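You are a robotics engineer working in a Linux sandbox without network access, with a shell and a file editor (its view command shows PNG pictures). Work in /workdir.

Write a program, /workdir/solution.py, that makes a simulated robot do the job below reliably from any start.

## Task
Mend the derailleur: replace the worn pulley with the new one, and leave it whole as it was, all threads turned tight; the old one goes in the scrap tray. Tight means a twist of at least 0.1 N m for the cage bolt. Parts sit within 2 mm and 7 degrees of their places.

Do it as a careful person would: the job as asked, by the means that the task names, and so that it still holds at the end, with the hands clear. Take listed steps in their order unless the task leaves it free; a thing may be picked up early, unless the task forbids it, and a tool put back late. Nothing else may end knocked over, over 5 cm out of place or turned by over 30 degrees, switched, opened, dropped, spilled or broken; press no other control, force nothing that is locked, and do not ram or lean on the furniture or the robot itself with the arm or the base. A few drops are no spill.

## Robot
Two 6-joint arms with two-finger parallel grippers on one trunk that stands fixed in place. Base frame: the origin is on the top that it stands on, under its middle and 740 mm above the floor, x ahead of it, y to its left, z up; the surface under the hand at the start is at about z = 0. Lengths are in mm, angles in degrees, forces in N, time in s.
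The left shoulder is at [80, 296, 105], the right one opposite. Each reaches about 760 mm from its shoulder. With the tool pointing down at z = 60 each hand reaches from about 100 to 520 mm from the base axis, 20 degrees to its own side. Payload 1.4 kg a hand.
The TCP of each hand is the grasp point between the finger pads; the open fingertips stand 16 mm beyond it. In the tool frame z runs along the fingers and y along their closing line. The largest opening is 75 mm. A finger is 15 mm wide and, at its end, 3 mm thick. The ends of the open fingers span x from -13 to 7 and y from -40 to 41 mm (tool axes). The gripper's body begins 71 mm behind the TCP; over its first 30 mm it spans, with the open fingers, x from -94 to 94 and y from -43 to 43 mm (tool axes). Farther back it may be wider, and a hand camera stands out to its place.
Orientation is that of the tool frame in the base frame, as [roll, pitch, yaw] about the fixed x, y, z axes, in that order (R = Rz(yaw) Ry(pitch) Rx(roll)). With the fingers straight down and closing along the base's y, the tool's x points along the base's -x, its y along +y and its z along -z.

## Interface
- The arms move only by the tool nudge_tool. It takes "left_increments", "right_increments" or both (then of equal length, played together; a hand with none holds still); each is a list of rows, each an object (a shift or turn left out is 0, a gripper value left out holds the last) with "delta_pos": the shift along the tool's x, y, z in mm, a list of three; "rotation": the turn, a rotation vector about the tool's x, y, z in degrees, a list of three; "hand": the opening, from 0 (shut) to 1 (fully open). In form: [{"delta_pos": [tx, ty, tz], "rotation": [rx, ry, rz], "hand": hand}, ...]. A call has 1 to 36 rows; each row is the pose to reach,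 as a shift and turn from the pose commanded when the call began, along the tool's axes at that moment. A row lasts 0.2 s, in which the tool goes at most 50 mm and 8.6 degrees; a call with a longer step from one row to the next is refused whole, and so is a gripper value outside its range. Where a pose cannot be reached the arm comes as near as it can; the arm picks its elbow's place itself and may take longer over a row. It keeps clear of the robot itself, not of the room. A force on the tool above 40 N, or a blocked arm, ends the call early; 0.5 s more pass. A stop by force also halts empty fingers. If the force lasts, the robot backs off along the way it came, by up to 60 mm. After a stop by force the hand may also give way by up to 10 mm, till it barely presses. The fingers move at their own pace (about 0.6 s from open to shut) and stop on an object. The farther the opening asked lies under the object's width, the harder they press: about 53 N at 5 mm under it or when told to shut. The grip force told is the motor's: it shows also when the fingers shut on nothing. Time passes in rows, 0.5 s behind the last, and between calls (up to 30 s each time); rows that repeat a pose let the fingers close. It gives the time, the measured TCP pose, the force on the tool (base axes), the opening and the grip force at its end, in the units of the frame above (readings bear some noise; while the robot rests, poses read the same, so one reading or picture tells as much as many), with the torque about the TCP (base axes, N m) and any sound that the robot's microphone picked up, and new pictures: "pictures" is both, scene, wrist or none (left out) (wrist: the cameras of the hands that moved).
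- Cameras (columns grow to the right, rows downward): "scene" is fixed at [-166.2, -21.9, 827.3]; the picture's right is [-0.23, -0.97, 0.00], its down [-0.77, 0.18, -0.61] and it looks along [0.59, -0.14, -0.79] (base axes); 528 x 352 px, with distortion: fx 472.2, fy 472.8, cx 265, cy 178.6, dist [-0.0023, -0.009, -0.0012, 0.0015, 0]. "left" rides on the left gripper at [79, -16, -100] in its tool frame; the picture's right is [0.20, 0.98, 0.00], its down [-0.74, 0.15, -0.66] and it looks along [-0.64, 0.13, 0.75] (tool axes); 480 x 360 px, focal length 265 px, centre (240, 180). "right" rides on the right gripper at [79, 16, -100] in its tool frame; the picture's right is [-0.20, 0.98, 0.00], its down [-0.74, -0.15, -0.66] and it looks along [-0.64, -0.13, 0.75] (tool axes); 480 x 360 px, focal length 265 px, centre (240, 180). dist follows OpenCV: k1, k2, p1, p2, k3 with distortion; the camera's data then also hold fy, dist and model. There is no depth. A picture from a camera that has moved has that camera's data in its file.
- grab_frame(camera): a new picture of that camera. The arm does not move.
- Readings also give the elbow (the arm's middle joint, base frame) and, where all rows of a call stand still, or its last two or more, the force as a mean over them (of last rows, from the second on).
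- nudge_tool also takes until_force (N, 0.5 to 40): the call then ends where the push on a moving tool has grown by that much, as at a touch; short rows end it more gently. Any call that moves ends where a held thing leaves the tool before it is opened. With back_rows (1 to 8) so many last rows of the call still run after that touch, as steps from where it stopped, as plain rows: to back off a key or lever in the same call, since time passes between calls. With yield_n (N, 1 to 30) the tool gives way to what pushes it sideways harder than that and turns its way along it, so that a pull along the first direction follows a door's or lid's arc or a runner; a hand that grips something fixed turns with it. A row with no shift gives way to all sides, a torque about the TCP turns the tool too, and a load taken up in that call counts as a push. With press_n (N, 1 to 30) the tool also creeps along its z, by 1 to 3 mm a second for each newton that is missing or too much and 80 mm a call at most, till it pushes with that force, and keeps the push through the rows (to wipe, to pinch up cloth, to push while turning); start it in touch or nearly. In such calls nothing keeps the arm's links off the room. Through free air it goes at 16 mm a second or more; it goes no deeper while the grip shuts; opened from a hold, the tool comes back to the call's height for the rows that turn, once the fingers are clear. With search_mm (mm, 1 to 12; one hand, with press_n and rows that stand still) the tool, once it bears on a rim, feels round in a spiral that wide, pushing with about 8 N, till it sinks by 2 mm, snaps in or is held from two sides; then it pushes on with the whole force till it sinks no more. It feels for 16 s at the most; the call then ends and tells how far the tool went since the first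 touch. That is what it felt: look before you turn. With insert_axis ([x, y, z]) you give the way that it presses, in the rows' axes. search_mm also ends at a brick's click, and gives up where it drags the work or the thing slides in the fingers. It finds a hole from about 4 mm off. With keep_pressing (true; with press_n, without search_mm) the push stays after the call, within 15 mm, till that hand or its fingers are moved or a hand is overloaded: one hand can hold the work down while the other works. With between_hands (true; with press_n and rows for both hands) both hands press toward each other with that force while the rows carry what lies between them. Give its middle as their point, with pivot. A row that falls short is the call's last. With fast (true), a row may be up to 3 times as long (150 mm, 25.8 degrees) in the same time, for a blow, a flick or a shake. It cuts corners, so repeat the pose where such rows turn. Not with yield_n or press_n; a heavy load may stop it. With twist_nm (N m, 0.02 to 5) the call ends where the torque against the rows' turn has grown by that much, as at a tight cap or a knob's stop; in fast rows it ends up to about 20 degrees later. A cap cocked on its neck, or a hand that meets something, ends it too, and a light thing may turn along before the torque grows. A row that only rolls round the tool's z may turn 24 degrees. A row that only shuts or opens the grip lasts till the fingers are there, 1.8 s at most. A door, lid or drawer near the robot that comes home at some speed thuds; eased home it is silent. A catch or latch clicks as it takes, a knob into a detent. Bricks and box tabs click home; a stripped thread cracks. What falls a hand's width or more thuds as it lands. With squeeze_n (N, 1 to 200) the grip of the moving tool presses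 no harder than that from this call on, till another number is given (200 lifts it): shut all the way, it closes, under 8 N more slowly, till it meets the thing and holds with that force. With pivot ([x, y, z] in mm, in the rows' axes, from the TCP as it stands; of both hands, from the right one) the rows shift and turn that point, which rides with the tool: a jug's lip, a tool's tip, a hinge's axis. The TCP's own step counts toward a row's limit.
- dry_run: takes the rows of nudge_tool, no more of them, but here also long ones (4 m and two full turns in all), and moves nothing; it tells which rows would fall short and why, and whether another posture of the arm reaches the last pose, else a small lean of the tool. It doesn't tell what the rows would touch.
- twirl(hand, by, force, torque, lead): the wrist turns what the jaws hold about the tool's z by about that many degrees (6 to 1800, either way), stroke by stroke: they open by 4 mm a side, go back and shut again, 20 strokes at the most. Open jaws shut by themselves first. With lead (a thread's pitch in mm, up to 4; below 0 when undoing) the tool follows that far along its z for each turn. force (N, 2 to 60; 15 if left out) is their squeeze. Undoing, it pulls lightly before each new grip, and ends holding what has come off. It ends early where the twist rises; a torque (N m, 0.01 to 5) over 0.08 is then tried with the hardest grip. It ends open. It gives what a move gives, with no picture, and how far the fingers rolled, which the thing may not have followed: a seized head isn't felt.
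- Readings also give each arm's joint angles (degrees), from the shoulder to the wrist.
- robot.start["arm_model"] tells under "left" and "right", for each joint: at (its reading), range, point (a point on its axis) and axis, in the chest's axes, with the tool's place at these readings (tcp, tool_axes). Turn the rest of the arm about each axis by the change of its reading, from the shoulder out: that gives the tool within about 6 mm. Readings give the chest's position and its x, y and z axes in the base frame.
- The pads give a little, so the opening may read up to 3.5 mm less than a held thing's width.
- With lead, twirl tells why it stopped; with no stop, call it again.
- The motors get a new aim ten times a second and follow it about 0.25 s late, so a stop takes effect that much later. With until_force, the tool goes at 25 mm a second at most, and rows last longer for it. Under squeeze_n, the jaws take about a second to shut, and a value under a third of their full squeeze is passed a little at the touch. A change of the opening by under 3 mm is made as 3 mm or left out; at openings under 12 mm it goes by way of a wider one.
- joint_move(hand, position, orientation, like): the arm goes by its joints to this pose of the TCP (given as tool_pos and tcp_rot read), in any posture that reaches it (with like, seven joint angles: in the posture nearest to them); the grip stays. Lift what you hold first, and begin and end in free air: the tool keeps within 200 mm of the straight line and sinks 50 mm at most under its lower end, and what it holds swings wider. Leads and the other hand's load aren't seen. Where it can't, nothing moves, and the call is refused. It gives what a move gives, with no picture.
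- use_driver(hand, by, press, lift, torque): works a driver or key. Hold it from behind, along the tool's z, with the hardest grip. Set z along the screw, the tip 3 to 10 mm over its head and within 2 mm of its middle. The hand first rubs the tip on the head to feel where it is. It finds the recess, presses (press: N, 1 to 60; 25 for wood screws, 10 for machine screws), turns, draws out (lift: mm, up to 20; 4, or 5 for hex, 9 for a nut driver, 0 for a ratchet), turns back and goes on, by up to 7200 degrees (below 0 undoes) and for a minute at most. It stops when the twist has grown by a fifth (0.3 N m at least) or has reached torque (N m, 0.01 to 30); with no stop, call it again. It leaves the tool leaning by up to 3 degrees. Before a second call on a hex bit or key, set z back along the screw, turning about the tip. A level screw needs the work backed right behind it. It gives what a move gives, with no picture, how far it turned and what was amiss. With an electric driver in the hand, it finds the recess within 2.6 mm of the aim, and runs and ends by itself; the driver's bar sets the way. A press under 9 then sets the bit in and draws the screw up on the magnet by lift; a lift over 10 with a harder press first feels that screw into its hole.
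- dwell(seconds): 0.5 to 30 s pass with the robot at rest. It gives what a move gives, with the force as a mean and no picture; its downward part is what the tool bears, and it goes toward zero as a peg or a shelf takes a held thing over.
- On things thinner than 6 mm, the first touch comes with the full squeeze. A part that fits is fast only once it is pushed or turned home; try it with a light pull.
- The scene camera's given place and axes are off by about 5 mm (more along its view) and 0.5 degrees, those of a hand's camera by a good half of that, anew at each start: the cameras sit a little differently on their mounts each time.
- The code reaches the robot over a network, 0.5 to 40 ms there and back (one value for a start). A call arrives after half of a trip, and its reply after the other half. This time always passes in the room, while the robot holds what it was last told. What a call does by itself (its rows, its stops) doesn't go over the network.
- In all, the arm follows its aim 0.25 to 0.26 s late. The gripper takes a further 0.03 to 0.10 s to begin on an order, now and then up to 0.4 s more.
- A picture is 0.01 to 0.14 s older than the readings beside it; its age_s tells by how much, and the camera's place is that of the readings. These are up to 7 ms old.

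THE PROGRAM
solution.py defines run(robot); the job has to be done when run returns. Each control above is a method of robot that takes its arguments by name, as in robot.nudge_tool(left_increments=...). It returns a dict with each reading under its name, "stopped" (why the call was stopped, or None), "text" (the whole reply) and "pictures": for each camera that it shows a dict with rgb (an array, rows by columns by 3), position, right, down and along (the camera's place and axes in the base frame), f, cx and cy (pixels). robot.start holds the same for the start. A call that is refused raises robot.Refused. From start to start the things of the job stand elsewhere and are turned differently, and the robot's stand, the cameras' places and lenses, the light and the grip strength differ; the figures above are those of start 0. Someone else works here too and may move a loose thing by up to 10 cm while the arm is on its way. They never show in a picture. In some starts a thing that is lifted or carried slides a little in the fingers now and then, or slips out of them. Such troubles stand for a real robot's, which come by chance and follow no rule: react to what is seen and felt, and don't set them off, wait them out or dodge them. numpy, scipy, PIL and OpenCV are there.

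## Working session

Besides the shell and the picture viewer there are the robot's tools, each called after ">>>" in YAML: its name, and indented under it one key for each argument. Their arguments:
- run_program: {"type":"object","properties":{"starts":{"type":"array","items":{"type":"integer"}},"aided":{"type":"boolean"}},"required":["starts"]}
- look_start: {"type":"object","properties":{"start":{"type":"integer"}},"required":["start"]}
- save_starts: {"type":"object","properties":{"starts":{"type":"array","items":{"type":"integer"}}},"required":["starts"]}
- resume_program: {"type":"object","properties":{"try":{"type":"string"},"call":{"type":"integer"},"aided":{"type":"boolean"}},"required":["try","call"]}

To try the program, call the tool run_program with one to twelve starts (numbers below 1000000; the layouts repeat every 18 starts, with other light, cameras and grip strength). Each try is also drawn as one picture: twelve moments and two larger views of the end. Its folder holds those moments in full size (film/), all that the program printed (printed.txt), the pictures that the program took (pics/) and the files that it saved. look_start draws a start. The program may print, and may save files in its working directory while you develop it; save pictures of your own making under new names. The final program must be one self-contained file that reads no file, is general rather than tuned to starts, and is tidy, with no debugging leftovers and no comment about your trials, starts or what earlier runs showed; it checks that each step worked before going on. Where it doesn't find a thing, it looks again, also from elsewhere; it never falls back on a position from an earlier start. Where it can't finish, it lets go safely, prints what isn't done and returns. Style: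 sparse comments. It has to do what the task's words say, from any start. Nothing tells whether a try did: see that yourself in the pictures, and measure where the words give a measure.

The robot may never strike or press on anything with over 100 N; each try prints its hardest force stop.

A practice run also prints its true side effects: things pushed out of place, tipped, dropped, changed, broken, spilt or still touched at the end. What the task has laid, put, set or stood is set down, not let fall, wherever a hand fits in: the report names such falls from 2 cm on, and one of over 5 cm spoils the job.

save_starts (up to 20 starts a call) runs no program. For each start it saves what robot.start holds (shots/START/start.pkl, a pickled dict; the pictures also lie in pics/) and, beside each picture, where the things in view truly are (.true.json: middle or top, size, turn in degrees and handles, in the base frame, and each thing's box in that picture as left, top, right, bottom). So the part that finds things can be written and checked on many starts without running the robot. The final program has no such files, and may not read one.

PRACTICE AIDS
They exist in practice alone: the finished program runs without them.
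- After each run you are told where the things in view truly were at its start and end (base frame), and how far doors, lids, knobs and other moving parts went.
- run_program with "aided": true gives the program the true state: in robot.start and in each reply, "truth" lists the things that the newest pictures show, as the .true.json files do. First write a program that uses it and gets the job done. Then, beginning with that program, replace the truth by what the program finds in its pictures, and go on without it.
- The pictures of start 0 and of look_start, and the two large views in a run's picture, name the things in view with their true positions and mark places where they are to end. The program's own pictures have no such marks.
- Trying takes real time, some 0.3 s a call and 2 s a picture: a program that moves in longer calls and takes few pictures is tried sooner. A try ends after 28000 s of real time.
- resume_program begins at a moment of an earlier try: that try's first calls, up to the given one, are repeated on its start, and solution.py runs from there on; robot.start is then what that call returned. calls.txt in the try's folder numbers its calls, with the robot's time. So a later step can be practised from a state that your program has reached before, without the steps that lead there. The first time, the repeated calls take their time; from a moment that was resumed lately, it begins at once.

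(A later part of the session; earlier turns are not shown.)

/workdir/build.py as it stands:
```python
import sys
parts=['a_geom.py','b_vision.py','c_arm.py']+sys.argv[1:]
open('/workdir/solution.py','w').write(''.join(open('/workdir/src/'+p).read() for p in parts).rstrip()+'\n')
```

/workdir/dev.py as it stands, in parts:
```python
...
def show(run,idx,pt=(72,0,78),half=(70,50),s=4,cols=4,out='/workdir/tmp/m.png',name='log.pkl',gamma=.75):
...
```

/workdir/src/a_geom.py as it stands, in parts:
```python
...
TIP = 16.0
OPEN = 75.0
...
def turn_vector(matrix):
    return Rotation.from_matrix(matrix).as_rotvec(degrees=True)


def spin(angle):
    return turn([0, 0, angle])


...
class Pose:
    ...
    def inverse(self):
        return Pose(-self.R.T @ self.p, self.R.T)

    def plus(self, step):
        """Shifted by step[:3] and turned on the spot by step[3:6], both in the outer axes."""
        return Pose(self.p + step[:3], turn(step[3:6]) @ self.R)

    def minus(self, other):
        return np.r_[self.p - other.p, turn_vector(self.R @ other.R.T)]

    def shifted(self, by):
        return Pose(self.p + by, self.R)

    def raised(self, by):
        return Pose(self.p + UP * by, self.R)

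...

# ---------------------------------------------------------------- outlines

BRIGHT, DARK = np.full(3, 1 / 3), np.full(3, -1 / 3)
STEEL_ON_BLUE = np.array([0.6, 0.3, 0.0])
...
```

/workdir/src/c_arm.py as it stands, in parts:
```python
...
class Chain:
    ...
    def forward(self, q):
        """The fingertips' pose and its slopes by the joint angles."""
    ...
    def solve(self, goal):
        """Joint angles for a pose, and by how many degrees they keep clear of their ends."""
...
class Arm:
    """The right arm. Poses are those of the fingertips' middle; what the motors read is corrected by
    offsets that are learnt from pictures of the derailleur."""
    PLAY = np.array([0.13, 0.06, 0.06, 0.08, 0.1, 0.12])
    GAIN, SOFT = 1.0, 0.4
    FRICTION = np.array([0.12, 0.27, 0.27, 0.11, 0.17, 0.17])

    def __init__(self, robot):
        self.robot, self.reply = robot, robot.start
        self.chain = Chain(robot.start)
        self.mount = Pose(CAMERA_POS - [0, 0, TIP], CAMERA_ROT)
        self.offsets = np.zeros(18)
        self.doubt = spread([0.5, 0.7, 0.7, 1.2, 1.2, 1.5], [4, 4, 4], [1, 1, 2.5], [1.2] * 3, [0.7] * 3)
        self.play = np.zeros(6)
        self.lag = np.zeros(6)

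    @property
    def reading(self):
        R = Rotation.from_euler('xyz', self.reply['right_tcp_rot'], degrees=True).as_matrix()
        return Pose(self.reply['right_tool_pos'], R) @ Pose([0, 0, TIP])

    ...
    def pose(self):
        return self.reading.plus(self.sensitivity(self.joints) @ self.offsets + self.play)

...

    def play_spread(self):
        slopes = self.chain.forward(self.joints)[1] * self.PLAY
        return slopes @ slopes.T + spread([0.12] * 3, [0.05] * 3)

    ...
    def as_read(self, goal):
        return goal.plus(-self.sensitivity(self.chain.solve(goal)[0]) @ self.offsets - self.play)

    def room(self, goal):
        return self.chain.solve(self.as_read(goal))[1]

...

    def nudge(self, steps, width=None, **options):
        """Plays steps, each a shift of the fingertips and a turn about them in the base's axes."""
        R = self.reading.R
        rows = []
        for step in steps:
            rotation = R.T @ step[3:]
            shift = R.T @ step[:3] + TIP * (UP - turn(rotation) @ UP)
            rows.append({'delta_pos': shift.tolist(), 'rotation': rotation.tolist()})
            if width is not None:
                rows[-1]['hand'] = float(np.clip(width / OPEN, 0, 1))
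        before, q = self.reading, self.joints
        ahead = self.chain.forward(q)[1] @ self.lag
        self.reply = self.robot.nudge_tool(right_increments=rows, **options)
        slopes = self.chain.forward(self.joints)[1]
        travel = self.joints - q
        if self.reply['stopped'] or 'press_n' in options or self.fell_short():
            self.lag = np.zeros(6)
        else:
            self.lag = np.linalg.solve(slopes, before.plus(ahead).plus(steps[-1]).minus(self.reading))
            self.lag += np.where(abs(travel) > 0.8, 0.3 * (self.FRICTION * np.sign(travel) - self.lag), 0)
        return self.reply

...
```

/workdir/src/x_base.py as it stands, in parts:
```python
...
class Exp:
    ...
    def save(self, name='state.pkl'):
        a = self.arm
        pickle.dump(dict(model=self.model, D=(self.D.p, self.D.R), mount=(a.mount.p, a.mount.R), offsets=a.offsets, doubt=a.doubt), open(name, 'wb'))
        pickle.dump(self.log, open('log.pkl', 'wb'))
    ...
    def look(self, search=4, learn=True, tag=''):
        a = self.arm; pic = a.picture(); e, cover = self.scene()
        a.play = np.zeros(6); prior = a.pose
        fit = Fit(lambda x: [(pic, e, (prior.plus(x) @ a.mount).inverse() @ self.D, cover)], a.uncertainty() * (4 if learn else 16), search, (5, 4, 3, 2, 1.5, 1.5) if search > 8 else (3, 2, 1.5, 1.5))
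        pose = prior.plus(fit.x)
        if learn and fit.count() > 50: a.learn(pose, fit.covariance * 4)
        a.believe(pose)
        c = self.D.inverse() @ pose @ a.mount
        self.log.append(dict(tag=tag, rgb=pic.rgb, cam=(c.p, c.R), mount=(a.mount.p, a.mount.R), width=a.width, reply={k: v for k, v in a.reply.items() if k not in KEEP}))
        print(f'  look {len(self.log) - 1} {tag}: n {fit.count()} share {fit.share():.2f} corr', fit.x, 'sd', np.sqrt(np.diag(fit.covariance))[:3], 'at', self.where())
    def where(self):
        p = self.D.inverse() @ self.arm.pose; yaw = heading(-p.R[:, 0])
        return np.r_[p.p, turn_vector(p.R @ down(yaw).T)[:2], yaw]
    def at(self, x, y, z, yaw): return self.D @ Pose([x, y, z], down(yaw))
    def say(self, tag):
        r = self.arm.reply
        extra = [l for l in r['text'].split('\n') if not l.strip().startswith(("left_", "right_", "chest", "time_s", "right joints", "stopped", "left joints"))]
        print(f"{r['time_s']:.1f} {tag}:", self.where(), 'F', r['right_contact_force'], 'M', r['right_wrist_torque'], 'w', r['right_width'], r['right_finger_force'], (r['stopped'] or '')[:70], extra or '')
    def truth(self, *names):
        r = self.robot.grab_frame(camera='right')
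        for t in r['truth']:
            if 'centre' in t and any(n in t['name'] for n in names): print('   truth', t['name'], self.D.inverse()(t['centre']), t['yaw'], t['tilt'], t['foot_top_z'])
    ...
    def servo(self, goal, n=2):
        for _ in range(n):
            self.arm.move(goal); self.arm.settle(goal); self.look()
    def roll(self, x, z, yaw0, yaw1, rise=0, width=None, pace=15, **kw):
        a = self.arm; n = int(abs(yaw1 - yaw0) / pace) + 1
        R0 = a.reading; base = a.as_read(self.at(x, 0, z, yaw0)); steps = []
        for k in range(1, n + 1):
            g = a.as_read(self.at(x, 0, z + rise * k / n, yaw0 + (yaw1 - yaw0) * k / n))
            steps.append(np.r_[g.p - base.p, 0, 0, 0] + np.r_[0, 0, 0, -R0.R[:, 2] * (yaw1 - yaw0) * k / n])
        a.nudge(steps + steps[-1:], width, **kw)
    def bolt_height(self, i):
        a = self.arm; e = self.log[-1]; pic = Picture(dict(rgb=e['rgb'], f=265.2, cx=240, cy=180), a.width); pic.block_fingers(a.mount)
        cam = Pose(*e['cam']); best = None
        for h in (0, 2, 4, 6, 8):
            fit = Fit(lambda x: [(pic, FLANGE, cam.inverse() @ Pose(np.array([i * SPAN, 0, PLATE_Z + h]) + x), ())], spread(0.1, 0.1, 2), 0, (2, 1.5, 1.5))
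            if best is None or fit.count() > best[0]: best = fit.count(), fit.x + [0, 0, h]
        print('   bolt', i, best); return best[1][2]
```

```bash
cd /workdir; cut -c1-190 runs/008_start1/printed.txt | head -90; python3 -c "
from dev import *
show('008_start1',range(0,12),half=(80,60),s=3,cols=3)"
```

```text
  look 0 : n 89 share 0.72 corr [ 0.23  0.41 -0.03 -0.09 -0.03  0.14] sd [0.05 0.04 0.1 ] at [72.06 -0.48 86.06 -0.12 -0.16 45.05]
   bolt 1 (20, array([ 0.02, -0.01,  5.49]))
374.0 down: [71.83  0.04 80.36  0.09 -0.1  44.65] F [-1.1, -0.1, -0.8] M [0.01, -0.04, -0.01] w 19.8 0.0  
375.5 grip: [72.72  0.36 81.05  0.24 -0.25 44.65] F [0.8, 0.5, 0.0] M [-0.01, -0.03, -0.01] w 12.2 28.3  
  look 1 grip: n 81 share 0.70 corr [0.26 0.57 0.08 0.01 0.   0.13] sd [0.05 0.04 0.1 ] at [72.63  0.57 81.16  0.28 -0.18 44.65]
377.1 lift: [71.36  0.78 91.75  0.14 -0.03 44.64] F [0.1, 0.2, -0.8] M [-0.01, -0.02, 0.01] w 12.2 28.2  
  look 2 lifted: n 89 share 0.71 corr [ 0.44 -0.46 -0.11 -0.03  0.    0.02] sd [0.05 0.04 0.11] at [72.22  0.29 91.59  0.11 -0.06 44.55]
   truth cage bolt [-0.71  0.71 75.  ] -45.0 0 [68.0, 81.0]
   truth cage bolt [70.71  0.   91.  ] 66.0 0 [84.0, 97.0]
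  look 3 hole: n 71 share 0.69 corr [-0.03  0.99 -0.11 -0.12  0.22  0.04] sd [0.1  0.06 0.19] at [89.71 20.61 91.79  0.16 -0.27 44.98]
  look 4 hole: n 68 share 0.70 corr [-0.01  1.3  -0.42 -0.15  0.16  0.08] sd [0.08 0.06 0.19] at [99.79 29.95 84.63  0.08 -0.26 44.92]
  look 5 hole: n 51 share 0.69 corr [-0.43  0.45 -0.53 -0.01  0.33 -0.08] sd [0.07 0.12 0.28] at [109.15  -0.99  83.61  -0.42  -0.02  -0.33]
  look 6 hole: n 106 share 0.69 corr [ 0.28 -1.62 -0.21 -0.2   0.05 -0.05] sd [0.03 0.05 0.09] at [73.27 40.43 82.5  -0.27 -0.36 89.7 ]
  look 7 : n 62 share 0.77 corr [-0.09  0.34  0.13  0.22  0.03  0.19] sd [0.06 0.13 0.17] at [ 73.09   1.8   86.93   0.54  -0.13 150.13]
  look 8 : n 66 share 0.80 corr [-0.01 -0.72  0.06  0.19  0.09 -0.07] sd [0.06 0.13 0.16] at [ 71.96  -0.64  85.4   -0.05   0.14 149.79]
   truth cage bolt [-0.71  0.71 75.  ] -45.0 0 [68.0, 81.0]
   truth cage bolt [72.83 -0.71 85.  ] 171.0 1 [78.0, 92.0]
403.4 touch: [ 72.14  -2.58  82.92   0.25   0.06 149.49] F [-0.5, 0.2, -0.3] M [-0.01, 0.0, 0.0] w 12.2 28.8 stopped in row 19 (right hand): the force on the tool changed by as mu 
  look 9 in: n 64 share 0.78 corr [0.12 0.56 0.05 0.01 0.04 0.17] sd [0.06 0.12 0.16] at [ 71.37  -1.67  82.92   0.18  -0.07 149.73]
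   truth cage bolt [-0.71  0.71 75.  ] -45.0 0 [68.0, 81.0]
   truth cage bolt [71.42 -2.12 82.  ] 171.0 1 [76.0, 89.0]
407.1 rolled: [ 71.47   0.13  82.87  -0.25   0.14 -59.77] F [0.3, -0.1, 0.5] M [-0.03, 0.0, -0.02] w 12.2 28.7  
   truth cage bolt [-0.71  0.71 75.  ] -45.0 0 [68.0, 81.0]
   truth cage bolt [70.71  1.41 82.  ] -38.0 1 [76.0, 89.0]
409.2 open: [ 70.61  -0.1   84.58  -0.39   0.41 -60.07] F [-0.4, 0.2, -0.5] M [0.0, -0.02, -0.02] w 20.2 0.0  
   truth cage bolt [-0.71  0.71 75.  ] -45.0 0 [68.0, 81.0]
   truth cage bolt [71.42  0.71 79.  ] -39.0 0 [73.0, 86.0]
412.1 back: [ 71.34  -2.14  86.21  -0.38  -0.2  149.83] F [-2.4, -0.1, 0.2] M [0.04, 0.01, -0.04] w 20.2 0.0  
  look 10 : n 46 share 0.67 corr [ 0.04 -0.76  0.07  0.03 -0.   -0.18] sd [0.08 0.14 0.2 ] at [ 73.15   1.55  85.56   0.52  -0.08 154.9 ]
   bolt 1 (18, array([0.04, 0.06, 5.11]))
419.4 down: [ 72.23  -1.07  78.65  -0.02   0.19 155.  ] F [-1.2, -0.7, 0.0] M [0.02, -0.02, -0.01] w 20.2 0.1  
420.9 grip: [ 73.39  -0.7   78.76   0.02  -0.17 154.9 ] F [-0.2, -0.1, 0.3] M [0.01, 0.03, 0.0] w 12.2 29.2  
424.6 rolled: [ 71.76   0.6   78.2   -0.11   0.47 -54.8 ] F [-0.7, -0.4, 1.0] M [-0.04, -0.05, 0.04] w 12.2 29.3  
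   truth cage bolt [-0.71  0.71 75.  ] -45.0 0 [68.0, 81.0]
   truth cage bolt [71.42  0.71 79.  ] 112.0 0 [72.0, 86.0]
426.4 open: [ 71.87   0.08  80.1   -0.27   0.36 -54.9 ] F [-0.8, 0.0, 0.0] M [-0.01, -0.02, 0.0] w 20.2 0.1  
429.3 back: [ 73.34  -0.59  81.34  -0.2    0.05 154.7 ] F [0.3, 0.0, -0.1] M [-0.01, 0.02, 0.02] w 20.2 0.0  
  look 11 : n 48 share 0.72 corr [ 0.1  -0.12  0.29 -0.09 -0.07  0.08] sd [0.07 0.15 0.2 ] at [ 73.18   1.92  84.18   0.3   -0.57 155.25]
   bolt 1 (16, array([0.03, 0.05, 4.68]))
436.5 down: [ 72.48   0.34  76.66  -0.01  -0.08 154.96] F [-0.9, -0.6, -1.0] M [-0.01, -0.04, -0.02] w 20.2 0.2  
438.0 grip: [ 71.83  -0.22  76.27   0.04  -0.22 154.96] F [0.0, 0.5, -0.3] M [-0.08, 0.05, -0.02] w 12.2 28.2  
441.8 rolled: [ 71.9    0.01  76.41  -0.25   0.14 -54.74] F [-1.0, -0.5, 0.4] M [-0.07, 0.07, 0.0] w 12.2 28.3  
   truth cage bolt [-0.71  0.71 75.  ] -45.0 0 [68.0, 81.0]
   truth cage bolt [71.42  0.71 79.  ] -94.0 0 [72.0, 85.0]
443.8 open: [ 70.93  -0.08  78.72  -0.36   0.31 -54.94] F [1.2, 1.0, -1.3] M [0.02, 0.0, -0.01] w 20.2 0.1  
446.7 back: [ 72.92  -0.68  78.86  -0.18   0.01 154.46] F [-1.6, -0.5, -0.5] M [-0.01, -0.05, 0.05] w 20.2 0.0  
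  look 12 : n 50 share 0.74 corr [-0.   -0.08  0.13 -0.08 -0.07  0.  ] sd [0.06 0.15 0.2 ] at [ 73.36   2.46  83.06   1.2   -0.8  154.97]
   bolt 1 (16, array([0.  , 0.01, 3.97]))
453.9 down: [ 75.74   5.08  81.98   1.73  -1.07 154.87] F [-1.1, -0.1, 0.6] M [-0.02, -0.01, 0.0] w 20.2 0.4  
455.8 grip: [ 73.02  -0.12  81.74   0.66  -0.53 154.78] F [-1.7, 0.3, 3.7] M [-0.02, -0.02, -0.01] w 6.4 39.6  
459.8 rolled: [ 71.22   1.28  81.82   0.58  -0.02 -54.52] F [0.7, 0.8, 3.7] M [-0.08, 0.12, 0.03] w 6.1 39.2  
   truth cage bolt [-0.71  0.71 75.  ] -45.0 0 [68.0, 81.0]
   truth cage bolt [71.42  0.71 78.  ] 52.0 0 [72.0, 85.0]
461.8 open: [ 74.91   5.11  84.78   1.38  -0.69 -54.82] F [-1.5, -0.3, -0.3] M [-0.04, 0.0, 0.0] w 20.2 0.0  
464.7 back: [ 75.84   5.05  83.76   1.51  -0.86 154.57] F [0.5, -0.7, 0.1] M [0.02, -0.01, 0.0] w 20.2 0.1  
  look 13 : n 48 share 0.76 corr [ 0.02 -0.04  0.03  0.06  0.07  0.05] sd [0.06 0.14 0.2 ] at [ 70.21  -1.59  85.38  -0.84   0.67 154.93]
   bolt 1 (24, array([0.02, 0.04, 3.64]))
472.1 down: [ 72.6   -3.93  78.4   -1.21  -0.05 154.83] F [0.6, 0.6, 1.9] M [0.05, 0.03, 0.01] w 20.2 0.1  
473.6 grip: [ 73.36  -0.95  78.9   -0.67  -0.32 154.93] F [0.8, -0.3, -0.2] M [0.01, 0.0, -0.01] w 12.2 28.7  
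477.3 rolled: [ 71.74   0.64  78.39  -1.08   0.52 -54.67] F [0.5, 0.6, 0.0] M [0.01, -0.03, 0.03] w 12.2 28.7  
   truth cage bolt [-0.71  0.71 75.  ] -45.0 0 [68.0, 81.0]
   truth cage bolt [71.42  0.71 78.  ] -157.0 0 [71.0, 84.0]
479.4 open: [ 69.73  -1.92  80.81  -1.67   0.72 -54.97] F [0.8, -0.4, -0.2] M [0.02, 0.0, 0.02] w 20.2 0.1  
482.3 back: [ 72.59  -3.06  83.08  -1.52  -0.21 154.53] F [0.9, -0.1, 0.9] M [-0.02, -0.01, 0.0] w 20.2 0.0  
  look 14 : n 48 share 0.77 corr [ 0.15 -0.3   0.18  0.04 -0.   -0.09] sd [0.06 0.15 0.2 ] at [ 75.    -0.51  86.     0.28  -1.42 154.48]
   bolt 1 (24, array([-0.  ,  0.02,  3.19]))
489.5 down: [ 74.81  -1.34  77.6    0.1   -1.33 154.68] F [-0.4, -0.6, 0.0] M [-0.01, 0.0, -0.02] w 20.2 0.1  
491.0 grip: [ 75.16  -1.3   76.7    0.02  -1.28 154.68] F [1.2, -0.4, 1.5] M [0.0, 0.06, -0.02] w 12.2 29.0  
494.7 rolled: [ 71.27   1.75  76.38   0.12  -0.22 -54.81] F [-1.1, 0.7, 0.8] M [0.02, -0.02, 0.02] w 12.2 28.6  
   truth cage bolt [-0.71  0.71 75.  ] -45.0 0 [68.0, 81.0]
   truth cage bolt [71.42  0.71 77.  ] -2.0 0 [71.0, 84.0]
496.8 open: [ 72.26  -0.29  78.91  -0.49  -0.37 -55.01] F [0.5, -0.5, -0.3] M [0.04, -0.03, -0.01] w 20.2 0.0  
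499.7 back: [ 75.55  -0.5   79.78  -0.25  -1.14 154.59] F [0.1, -0.2, -0.7] M [0.0, 0.02, 0.0] w 20.2 0.0  
  look 15 : n 46 share 0.70 corr [-0.05  0.28 -0.08 -0.05  0.08  0.09] sd [0.07 0.16 0.22] at [ 76.01   1.12  84.86   0.44  -1.56 155.07]
   bolt 1 (18, array([0.01, 0.02, 2.81]))
506.9 down: [ 74.04  -4.63  77.53  -0.59  -0.92 155.07] F [-0.9, 0.3, 0.1] M [0.03, 0.05, -0.02] w 20.2 0.2  
508.4 grip: [ 74.61  -2.06  76.74  -0.    -1.11 155.37] F [-0.7, 1.0, 0.6] M [0.01, -0.07, 0.01] w 12.2 28.4  
512.1 rolled: [ 70.78   1.58  76.13  -0.01   0.15 -53.93] F [1.0, 1.5, 0.6] M [0.06, -0.04, 0.04] w 12.2 28.8  
   truth cage bolt [-0.71  0.71 75.  ] -45.0 0 [68.0, 81.0]
   truth cage bolt [71.42  0.71 77.  ] 171.0 0 [70.0, 83.0]
514.1 open: [ 70.6   -3.72  79.47  -0.91  -0.11 -54.53] F [0.0, 0.0, -0.7] M [0.03, -0.07, 0.01] w 20.2 0.1  
517.1 back: [ 73.84  -4.71  80.61  -1.    -0.6  154.37] F [-0.1, 0.4, 0.1] M [0.0, -0.06, -0.02] w 20.2 0.0  
  look 16 : n 51 share 0.68 corr [-0.14  0.17 -0.02 -0.04 -0.02  0.05] sd [0.07 0.15 0.2 ] at [ 77.57   4.45  86.61   0.96  -1.4  154.92]
   bolt 1 (13, array([-0.01, -0.  ,  2.27]))
524.3 down: [ 78.05   4.4   82.84   1.4   -1.64 154.82] F [-1.0, 1.6, 3.6] M [0.02, 0.03, -0.01] w 20.2 0.1  
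526.0 grip: [ 76.76   1.34  82.82   0.6   -1.45 154.82] F [-1.2, 0.0, 2.8] M [0.02, 0.03, -0.02] w 0.0 19.4  
529.7 rolled: [ 71.19  -3.36  82.72  -0.42   0.11 -54.67] F [-2.5, 0.5, 3.9] M [-0.01, 0.02, 0.01] w 0.0 19.7  
   truth cage bolt [-0.71  0.71 75.  ] -45.0 0 [68.0, 81.0]
   truth cage bolt [71.42  0.71 77.  ] 160.0 0 [70.0, 83.0]
531.7 open: [ 74.24   3.18  81.36   0.63  -0.4  -54.77] F [-0.5, 0.4, -1.4] M [0.06, -0.03, 0.0] w 19.8 0.1  
```

View /workdir/tmp/m.png

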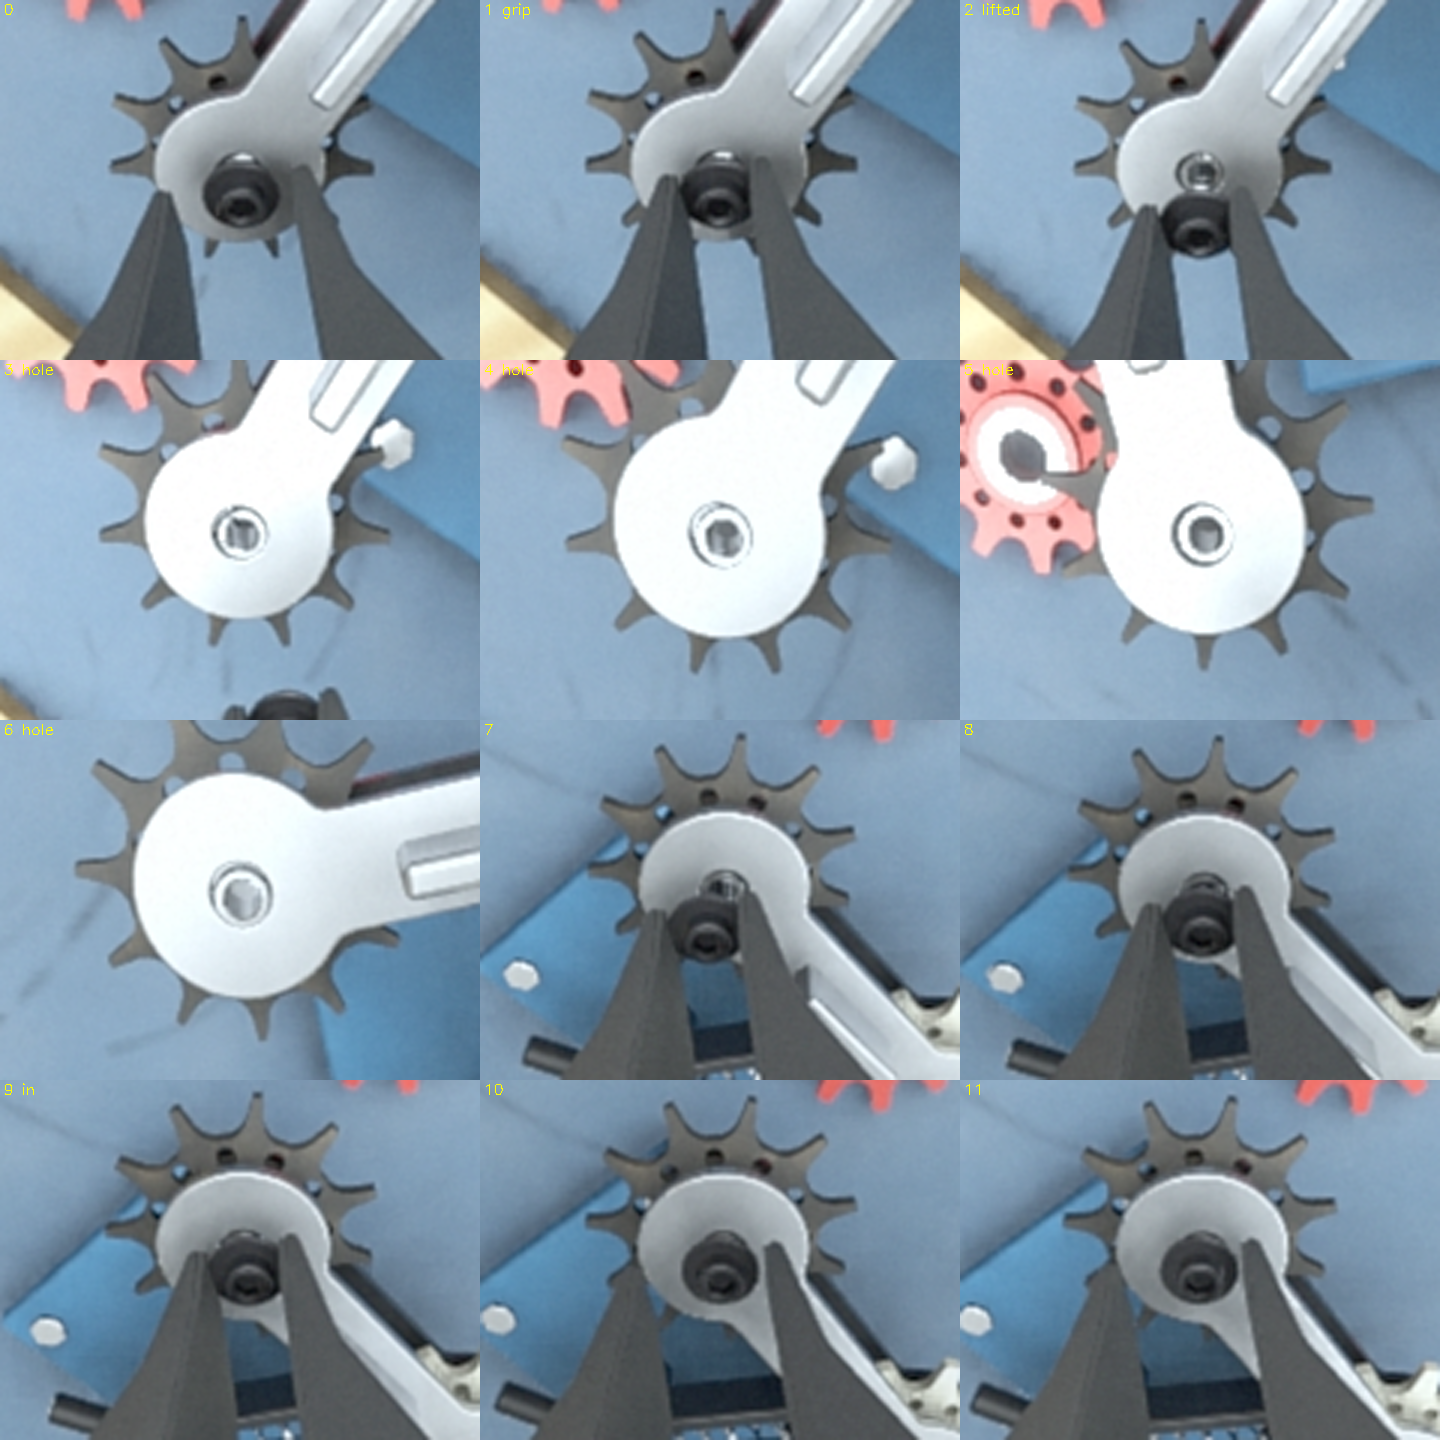

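```bash
cd /workdir; python3 - <<'E'
s=open('/workdir/src/c_arm.py').read()
i=s.index('    def nudge(self')
s=s[:i]+'''    def play(self, aims, widths=None, touching=False, **options):
        """Sends commanded poses, one a row, and keeps track of where the command ends."""
        back = Pose([0, 0, -TIP])
        origin, rows = (self.aim @ back).inverse(), []
        for aim, width in zip(aims, np.broadcast_to(widths, len(aims))):
            step = origin @ aim @ back
            rows.append({'delta_pos': step.p.tolist(), 'rotation': turn_vector(step.R).tolist()})
            if width is not None:
                rows[-1]['hand'] = float(np.clip(width / OPEN, 0, 1))
        self.reply = self.robot.nudge_tool(right_increments=rows, **options)
        if self.cut_short:
            way = [pose for a, b in zip([self.aim] + aims, aims) for pose in line(a, b, 8)]
            aims = [min(way, key=lambda pose: np.linalg.norm(pose.minus(self.reading)))]
        self.aim = aims[-1]
        if not touching:
            self.lag = np.clip(self.lag, -1.3 * self.FRICTION, 1.3 * self.FRICTION)

    @property
    def cut_short(self):
        return bool(self.reply['stopped']) or 'out of reach' in self.reply['text']

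    @property
    def lag(self):
        """How far each joint trails its command."""
        return np.linalg.solve(self.chain.forward(self.joints)[1], self.aim.minus(self.reading))

    @lag.setter
    def lag(self, lag):
        self.aim = self.reading.plus(self.chain.forward(self.joints)[1] @ lag)

    def go(self, aim, width=None, pace=25.0, hold=0, **options):
        way = aim.minus(self.aim)
        n = int(max(np.linalg.norm(way[:3]) / pace, np.linalg.norm(way[3:]) / 7.5) + 1)
        self.play(line(self.aim, aim, min(n, 36 - hold)) + [aim] * hold, width, **options)

    def shift(self, by, width=None, **options):
        self.go(self.aim.shifted(by), width, **options)

    def move(self, goal, width=None, touching=False, **options):
        """A straight move that leads each joint by its friction."""
        if np.abs(goal.minus(self.pose)).max() > 12:
            self.slack = np.zeros(6)
        aim = self.as_read(goal)
        slopes = self.chain.forward(self.chain.solve(aim)[0])[1]
        travel = np.linalg.solve(slopes, aim.minus(self.reading))
        share = np.clip(abs(travel) / self.SOFT, 0, 1)
        lead = share * self.FRICTION * np.sign(travel) + (1 - share) * np.clip(self.lag, -self.FRICTION, self.FRICTION)
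        self.go(aim.plus(slopes @ lead), width, touching=touching, **options)
        if not touching and not self.cut_short:
            self.lag += np.where(abs(travel) > 0.6, 0.6, 0) * (lead - self.lag)

    def settle(self, goal, within=0.5, tries=6):
        for _ in range(tries):
            miss = goal.minus(self.pose)
            if np.linalg.norm(miss[:3] * [1, 1, 0.7]) < within and np.linalg.norm(miss[3:]) < 0.8:
                return True
            self.move(goal)
        return False

    def fingers(self, width, **options):
        self.play([self.aim] * 3, width, touching=True, **options)

    def roll(self, angle, rise=0.0, **options):
        """Turns about the fingers' axis, anticlockwise as seen from above."""
        start, n = self.pose, int(abs(angle) / 20) + 1
        zero, aims = self.as_read(start).p, []
        for share in np.arange(1, n + 1) / n:
            turned = Pose(R=spin(-angle * share))
            shift = self.as_read((start @ turned).raised(rise * share)).p - zero
            aims.append((self.aim @ turned).shifted(shift))
        self.play(aims + aims[-1:], **options)

'''
s=s.replace('self.play = ','self.slack = ').replace('+ self.play)','+ self.slack)').replace('- self.play)','- self.slack)').replace('play_spread','slack_spread').replace('self.PLAY','self.SLACK').replace('    PLAY =','    SLACK =')
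s=s.replace("        self.lag = np.zeros(6)\n\n    @property\n    def reading","        self.aim = self.reading\n\n    @property\n    def reading")
s=s.replace("GAIN, SOFT = 1.0, 0.4","SOFT = 0.4")
open('/workdir/src/c_arm.py','w').write(s)
s=open('/workdir/src/a_geom.py').read()
s=s.replace('''

# ---------------------------------------------------------------- outlines''','''

def line(a, b, n):
    return [a.plus(b.minus(a) * k / n) for k in range(1, n + 1)]


# ---------------------------------------------------------------- outlines''')
open('/workdir/src/a_geom.py','w').write(s)
s=open('/workdir/src/x_base.py').read()
s=s.replace('a.play = np.zeros(6)','a.slack = np.zeros(6)')
i=s.index('    def roll(');j=s.index('    def bolt_height')
s=s[:i]+'''    def yaws(self, x, z=80):
        ok = [y for y in range(-150, 220, 5) if self.arm.room(self.at(x, 0, z, y)) > 8]
        runs = np.split(ok, np.nonzero(np.diff(ok) > 5)[0] + 1); r = max(runs, key=len)
        return r[0], r[-1]
'''+s[j:]
open('/workdir/src/x_base.py','w').write(s)
E
cat > src/x5.py <<'E'

def run(robot):
    X = Exp(robot, '/workdir/runs/006_start1/end.pkl'); a = X.arm
    X.present['bolt1'] = X.present['bolt0'] = False
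    lo, hi = X.yaws(0); print(lo, hi)
    a.move(X.at(72, 0, 105, -55)); a.move(X.at(0, 0, 105, lo)); X.look(6)
    X.servo(X.at(0, 0, 84, lo), 1); h = X.bolt_height(0)
    turned = 0
    for k in range(13):
        g = X.at(0, 0, max(77.3, 75.5 + h), lo)
        a.move(g); a.settle(g, 0.7, 3); X.say('down')
        a.fingers(0, squeeze_n=30); X.say('grip')
        a.roll(hi - lo, 0.8 * (hi - lo) / 360, touching=True); X.say('rolled')
        a.fingers(21); a.shift([0, 0, 3]); X.say('open')
        a.roll(lo - hi); X.say('back')
        h = min(5, h + 0.8 * (hi - lo) / 360)
        if k % 4 == 0: X.look(); X.bolt_height(0); X.truth('bolt')
    a.move(X.at(0, 0, 105, lo)); a.move(X.at(36, 0, 105, 0), 20); X.look(); X.truth('bolt', 'plate')
    X.save('end.pkl')
E
python3 build.py x_base.py x5.py; grep -n "slack\|\.play" src/c_arm.py
```

```text
55:        self.slack = np.zeros(6)
77:        return self.reading.plus(self.sensitivity(self.joints) @ self.offsets + self.slack)
85:    def slack_spread(self):
91:        return A @ self.doubt @ A.T + self.slack_spread()
95:        gain = self.doubt @ A.T @ np.linalg.inv(A @ self.doubt @ A.T + self.slack_spread() + covariance)
100:        self.slack = pose.minus(self.reading) - self.sensitivity(self.joints) @ self.offsets
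103:        return goal.plus(-self.sensitivity(self.chain.solve(goal)[0]) @ self.offsets - self.slack)
147:        self.play(line(self.aim, aim, min(n, 36 - hold)) + [aim] * hold, width, **options)
155:            self.slack = np.zeros(6)
174:        self.play([self.aim] * 3, width, touching=True, **options)
184:        self.play(aims + aims[-1:], **options)
```

>>> resume_program:
  try: "runs/006_start1"
  call: 161
  aided: true

```text
start 1: the program ran to its end; ended at 521 s after 117 calls; force stops 0; side effects: none; picture: runs/009_start1/film.png
truly, at the start (base frame, mm): guide pulley middle [341.0, -203.0, 67.0], turned -45.0 degrees; new pulley middle [360.0, -281.0, 5.0], turned -11.0 degrees; cage plate middle [366.0, -228.0, 80.0], turned -45.0 degrees; cage bolt middle [341.0, -202.0, 75.0], turned -45.0 degrees; cage bolt middle [392.0, -253.0, 75.0], turned -45.0 degrees; worn pulley middle [392.0, -254.0, 67.0], turned -45.0 degrees; scrap tray top [225.0, -30.0, 4.0], turned -45.0 degrees; derailleur parts board middle [564.0, -419.0, 26.0], turned -66.0 degrees; hex driver middle [629.0, -467.0, 84.0], turned -66.0 degrees; scrap tray middle [225.0, -30.0, 13.0], turned -45.0 degrees; derailleur leaflet middle [567.0, 33.0, 133.0], turned -36.0 degrees
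truly, at the end (base frame, mm): guide pulley middle [341.0, -203.0, 67.0], turned -45.0 degrees; new pulley middle [360.0, -281.0, 5.0], turned -11.0 degrees; cage plate middle [366.0, -228.0, 80.0], turned -45.0 degrees; cage bolt middle [341.0, -202.0, 79.0], turned 62.0 degrees; cage bolt middle [392.0, -253.0, 79.0], turned 65.0 degrees; worn pulley middle [392.0, -254.0, 67.0], turned -45.0 degrees; scrap tray top [225.0, -30.0, 4.0], turned -45.0 degrees; scrap tray middle [225.0, -30.0, 13.0], turned -45.0 degrees; derailleur parts board middle [564.0, -419.0, 26.0], turned -66.0 degrees; derailleur leaflet middle [567.0, 33.0, 133.0], turned -36.0 degrees; hex driver middle [629.0, -467.0, 84.0], turned -66.0 degrees
[  -0.69    0.57   82.13    0.18   -0.23 -179.94] F [1.1, -0.1, -0.2] M [0.0, 0.01, -0.04] w 21.4 0.1  
483.8 back: [ -0.87   1.06  83.69   0.09   0.11 -50.04] F [0.3, -0.1, 0.5] M [0.02, -0.01, 0.02] w 21.4 0.1  
486.7 down: [  0.42  -0.38  79.9   -0.23  -0.13 -50.14] F [1.1, 0.3, 0.3] M [0.01, 0.0, 0.0] w 21.4 0.1  
488.2 grip: [  0.45  -0.    80.59   0.11  -0.25 -49.74] F [-0.5, 0.0, -0.5] M [-0.01, 0.0, -0.02] w 12.2 29.7  
491.3 rolled: [   0.79    0.1    80.43    0.27   -0.23 -179.84] F [0.3, 0.2, -0.1] M [0.02, -0.01, 0.0] w 12.2 30.0  
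493.3 open: [   0.54   -0.14   83.43    0.17   -0.13 -179.74] F [-0.6, -0.9, -0.4] M [0.02, -0.03, -0.01] w 21.1 0.0  
496.5 back: [  1.74  -0.21  84.3    0.13  -0.1  -49.84] F [1.3, 1.3, 0.9] M [-0.03, 0.02, 0.02] w 21.1 0.1  
497.9 down: [  0.13   0.25  79.79  -0.01  -0.09 -49.94] F [-0.1, -0.6, -1.0] M [-0.01, 0.02, 0.01] w 21.1 0.2  
499.4 grip: [  0.39   0.45  80.09   0.21  -0.04 -50.04] F [0.2, 0.5, 0.0] M [-0.04, 0.01, 0.01] w 12.2 28.4  
502.5 rolled: [  0.7    0.43  80.33   0.18  -0.13 179.86] F [-0.1, 0.5, 0.8] M [-0.02, 0.0, 0.0] w 12.2 28.5  
504.6 open: [  0.48   0.81  82.23   0.28  -0.14 179.86] F [-0.6, 0.9, -1.1] M [0.05, 0.01, 0.01] w 21.4 0.0  
507.7 back: [ -0.15   1.7   84.29   0.37   0.08 -49.94] F [0.3, -0.1, -0.1] M [0.0, -0.01, 0.0] w 21.4 0.0  
509.1 down: [ -0.45  -0.07  80.4   -0.15  -0.07 -49.94] F [-3.0, -0.9, -1.0] M [0.01, -0.03, 0.03] w 21.4 0.1  
510.6 grip: [  0.54   0.19  80.59   0.04  -0.31 -50.04] F [-0.6, 0.6, -0.5] M [0.01, 0.03, -0.02] w 12.2 29.5  
513.8 rolled: [  0.01   0.64  80.63   0.17  -0.44 179.66] F [0.9, -0.3, 0.1] M [0.0, 0.04, 0.01] w 12.2 29.2  
515.6 open: [  0.42  -0.35  83.73   0.17  -0.43 179.86] F [-1.0, -0.9, -1.0] M [0.01, -0.01, 0.02] w 21.1 0.1  
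518.7 back: [  0.61   1.23  83.79  -0.04  -0.37 -50.14] F [0.1, -1.1, 0.4] M [0.0, -0.02, 0.01] w 21.1 0.2  
  look 5 : n 79 share 0.71 corr [ 0.17 -0.46  0.15 -0.05  0.02  0.06] sd [0.06 0.09 0.11] at [  0.56   1.03  83.73  -0.04  -0.28 -50.17]
   bolt 0 (24, array([0.13, 0.03, 4.76]))
   truth cage bolt [-0.71  0.71 79.  ] 62.0 0 [73.0, 86.0]
   truth cage bolt [71.42  0.71 79.  ] 65.0 0 [73.0, 86.0]
  look 6 : n 103 share 0.76 corr [-0.15  0.87  0.19  0.01  0.09  0.04] sd [0.05 0.07 0.13] at [ 34.56   1.67 104.41   0.08  -0.11   0.02]
   truth cage plate [35.36  0.   80.  ] -45.0 0 [73.0, 87.0]
   truth cage bolt [-0.71  0.71 79.  ] 62.0 0 [73.0, 86.0]
   truth cage bolt [71.42  0.71 79.  ] 65.0 0 [73.0, 86.0]
```

```bash
cd /workdir; cut -c1-150 runs/009_start1/printed.txt | head -48; tail -1 runs/009_start1/calls.txt; python3 -c "
from dev import *
show('009_start1',[0,6],pt=None,half=(230,150),s=2,cols=1)"
```

```text
-50 180
  look 0 : n 93 share 0.74 corr [ 0.52 -0.87  0.4  -0.08 -0.09 -0.04] sd [0.08 0.12 0.13] at [ -1.44  -3.37 104.56  -0.34  -0.01 -50.33]
  look 1 : n 81 share 0.72 corr [ 0.24  0.08  0.13 -0.22 -0.09  0.17] sd [0.06 0.09 0.12] at [  0.43   0.6   84.02   0.06  -0.28 -49.93]
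   bolt 0 (22, array([0.04, 0.01, 0.1 ]))
368.2 down: [ -0.14   0.27  77.72   0.23  -0.02 -49.83] F [0.9, 0.0, 0.7] M [-0.02, -0.03, -0.01] w 19.8 0.0  
369.9 grip: [ -0.28   0.56  77.82   0.24  -0.02 -50.03] F [-0.5, -0.8, 1.6] M [0.06, 0.05, 0.0] w 7.0 42.7  
373.1 rolled: [  0.72   0.2   78.8    0.01  -0.43 179.57] F [-0.5, 1.6, 0.5] M [-0.03, -0.05, -0.09] w 6.1 37.6  
375.1 open: [  0.69  -0.28  79.51   0.31  -0.35 179.87] F [-1.5, -1.2, -0.2] M [0.01, -0.03, 0.0] w 21.1 0.1  
378.2 back: [ -1.88   1.23  80.02   0.11   0.14 -49.83] F [0.2, 0.5, -1.0] M [0.0, -0.01, 0.01] w 21.1 0.0  
  look 2 : n 74 share 0.67 corr [ 0.47 -0.47 -0.35 -0.24 -0.11  0.16] sd [0.06 0.09 0.1 ] at [ -1.29   1.08  79.57   0.09   0.07 -49.82]
   bolt 0 (21, array([0.03, 0.  , 0.86]))
   truth cage bolt [-0.71  0.71 75.  ] 164.0 0 [69.0, 82.0]
   truth cage bolt [71.42  0.71 79.  ] 65.0 0 [73.0, 86.0]
379.7 down: [  0.12  -0.47  77.57   0.1    0.07 -49.91] F [-0.9, 0.5, -0.5] M [-0.03, -0.02, -0.03] w 21.1 0.1  
381.4 grip: [  0.67  -0.14  78.18  -0.    -0.13 -50.12] F [-0.5, -1.4, 0.5] M [0.03, 0.04, 0.01] w 6.4 35.7  
384.5 rolled: [  1.44  -0.15  78.96   0.09  -0.19 179.18] F [-1.9, -0.4, -0.1] M [-0.05, 0.05, -0.04] w 6.1 35.3  
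386.5 open: [  1.49  -0.25  80.85  -0.01  -0.19 179.48] F [-1.2, -0.7, -1.1] M [-0.01, -0.02, -0.04] w 21.1 0.0  
389.6 back: [  1.52   2.25  81.97  -0.08  -0.2  -50.12] F [1.2, 0.2, 0.2] M [0.01, 0.01, 0.0] w 21.1 0.1  
391.1 down: [ -0.15  -0.26  77.27   0.07  -0.21 -50.22] F [-0.3, 0.3, -0.2] M [-0.03, 0.03, -0.03] w 21.1 0.0  
392.6 grip: [ -0.22   1.04  77.27   0.23   0.06 -49.62] F [0.5, 0.5, -0.1] M [0.03, -0.01, 0.01] w 12.2 29.4  
395.7 rolled: [  0.53   0.1   79.56   0.49  -0.11 179.98] F [-0.5, 0.8, 2.1] M [-0.06, -0.01, -0.05] w 6.4 35.9  
397.7 open: [  1.07  -0.66  79.76   0.29  -0.   179.88] F [-3.3, -0.6, -1.0] M [0.03, -0.03, -0.04] w 21.4 0.1  
400.9 back: [  1.46   0.21  80.37   0.24   0.05 -49.92] F [0.9, 0.9, 0.0] M [-0.01, 0.01, 0.01] w 21.4 0.0  
403.7 down: [ -0.66  -0.2   77.28  -0.18   0.1  -50.11] F [0.4, -0.3, 0.8] M [-0.03, -0.02, -0.02] w 21.4 0.1  
405.2 grip: [ -0.     0.21  77.38   0.02   0.01 -50.02] F [0.5, 0.0, 0.4] M [0.02, 0.0, 0.0] w 12.2 28.8  
408.4 rolled: [  0.81   0.03  77.95  -0.02  -0.28 179.88] F [0.1, 0.1, 0.2] M [-0.05, 0.02, 0.01] w 12.2 29.1  
410.4 open: [ -0.26  -0.83  79.44  -0.32  -0.27 179.88] F [0.1, -0.3, -1.1] M [0.01, -0.03, -0.01] w 21.1 0.0  
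413.5 back: [ -0.77   0.79  80.68  -0.2   -0.03 -49.72] F [-1.1, -1.4, 0.3] M [0.01, 0.03, 0.0] w 21.1 0.1  
415.6 down: [ -0.36  -0.16  77.77   0.19   0.27 -50.01] F [0.5, -0.1, 0.6] M [-0.01, 0.0, -0.01] w 21.1 0.1  
417.4 grip: [ -0.42   0.53  77.27   0.16  -0.01 -49.92] F [-0.4, 0.3, -1.1] M [0.01, -0.02, 0.01] w 12.2 29.1  
420.5 rolled: [  0.43   0.58  77.95   0.18  -0.2  179.78] F [1.4, -0.4, 0.1] M [0.04, 0.0, -0.07] w 12.2 28.5  
422.3 open: [  -0.18   -1.17   78.75   -0.01   -0.08 -179.92] F [0.7, 1.7, -0.5] M [-0.03, 0.0, 0.01] w 21.4 0.0  
425.4 back: [ -0.39  -0.41  79.39  -0.15   0.39 -49.71] F [0.3, -0.1, 0.3] M [0.01, 0.01, 0.02] w 21.4 0.0  
  look 3 : n 72 share 0.64 corr [-0.11  0.51  0.07 -0.14 -0.07  0.21] sd [0.05 0.09 0.1 ] at [ -1.35  -0.08  79.7   -0.14   0.44 -49.65]
   bolt 0 (21, array([0.1 , 0.03, 3.25]))
   truth cage bolt [-0.71  0.71 77.  ] 21.0 0 [71.0, 84.0]
   truth cage bolt [71.42  0.71 79.  ] 65.0 0 [73.0, 86.0]
428.3 down: [  0.27  -0.27  77.8   -0.13  -0.06 -50.05] F [2.1, 0.6, 1.1] M [-0.01, -0.03, -0.02] w 21.4 0.1  
429.8 grip: [ -0.03  -0.44  77.7   -0.19   0.02 -49.95] F [-0.1, 0.1, -0.1] M [-0.01, 0.03, 0.01] w 12.2 28.2  
433.0 rolled: [ -0.97   0.19  78.08   0.12   0.47 179.85] F [0.7, 1.4, 0.0] M [0.03, 0.04, -0.04] w 12.2 27.5  
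435.0 open: [  0.05  -1.42  78.78  -0.08   0.39 179.65] F [1.8, 0.2, 0.7] M [0.02, -0.02, 0.02] w 21.1 0.0  
438.1 back: [  0.75  -0.17  80.91  -0.31   0.18 -50.25] F [0.8, 0.1, 0.4] M [-0.01, 0.01, 0.04] w 21.1 0.0  
441.0 down: [ -0.64   0.82  78.59   0.01  -0.08 -49.85] F [1.9, 0.4, 1.1] M [0.02, 0.0, 0.03] w 21.1 0.1  
442.9 grip: [ -0.49   0.31  78.59  -0.04   0.14 -49.85] F [-0.6, -0.5, 0.2] M [0.0, 0.0, -0.02] w 12.2 29.9  
446.0 rolled: [ -0.16   0.29  78.99   0.19  -0.13 179.65] F [0.5, -0.4, 0.6] M [0.0, 0.02, 0.01] w 12.2 29.6  
447.8 open: [  -1.1    -0.26   80.68   -0.01   -0.12 -179.95] F [-0.3, -0.5, -1.0] M [0.01, 0.0, 0.03] w 21.1 0.1  
450.9 back: [ -0.34   1.    81.79  -0.11   0.08 -49.95] F [0.8, 0.0, -0.1] M [-0.02, 0.01, -0.02] w 21.1 0.0  
451.7 down: [ -0.48  -0.13  79.6   -0.11   0.08 -49.95] F [0.4, 0.1, -0.3] M [-0.02, -0.04, -0.01] w 21.1 0.1  
278 521.4 s grab_frame
```

View /workdir/tmp/m.png

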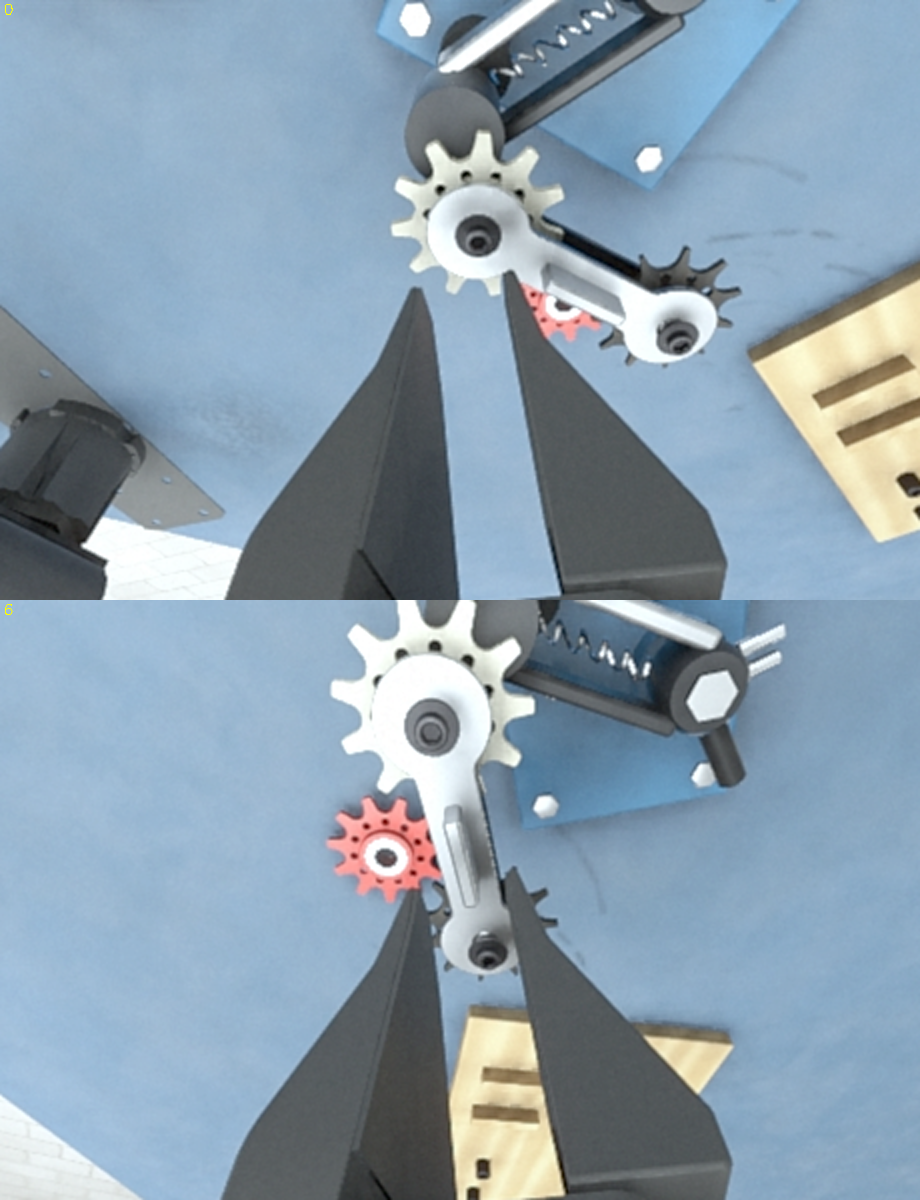

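```bash
cd /workdir; cat > src/x6.py <<'E'

def run(robot):
    X = Exp(robot, '/workdir/runs/009_start1/end.pkl'); a = X.arm
    X.present['bolt1'] = X.present['bolt0'] = False
    X.servo(X.at(36, 0, 92, 0), 1)
    g = X.at(36, 0, 78.5, 0); a.move(g, 14); a.settle(g); X.say('down')
    a.fingers(0, squeeze_n=30); X.say('grip'); X.look(tag='grip')
    X.present['plate'] = False
    for dz in (4, 4, 4, 10):
        a.shift([0, 0, dz], pace=2, touching=True); X.say('lift'); X.truth('bolt', 'plate', 'worn', 'guide')
    X.look(tag='lifted')
    for x, y, z, yaw in ((36, -40, 100, 0), (110, -35, 95, 0), (120, 40, 90, 45), (72, 50, 95, 90), (0, 50, 100, 90), (100, -50, 90, -45)):
        a.move(X.at(x, y, z, yaw), pace=12); X.look(tag='posts'); X.truth('bolt', 'plate')
    X.save('held.pkl')
    a.move(X.at(-40, -75, 100, 0), pace=12); X.look(tag='over')
    a.move(X.at(-40, -75, 20, 0), pace=12); X.look(tag='low'); X.truth('bolt', 'plate')
    for z in (12, 8, 5, 2):
        a.move(X.at(-40, -75, z, 0), pace=1.5, touching=True); X.say('lower'); X.truth('bolt', 'plate')
    X.look(tag='table')
    a.fingers(14); X.say('open'); X.truth('bolt', 'plate')
    a.shift([0, 0, 30], pace=8); X.look(tag='left'); X.truth('bolt', 'plate')
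    a.move(X.at(-40, -75, 110, 0)); a.move(X.at(72, 0, 110, 45)); X.look()
    X.save('end.pkl')
E
python3 build.py x_base.py x6.py
```

```text
(no output)
```

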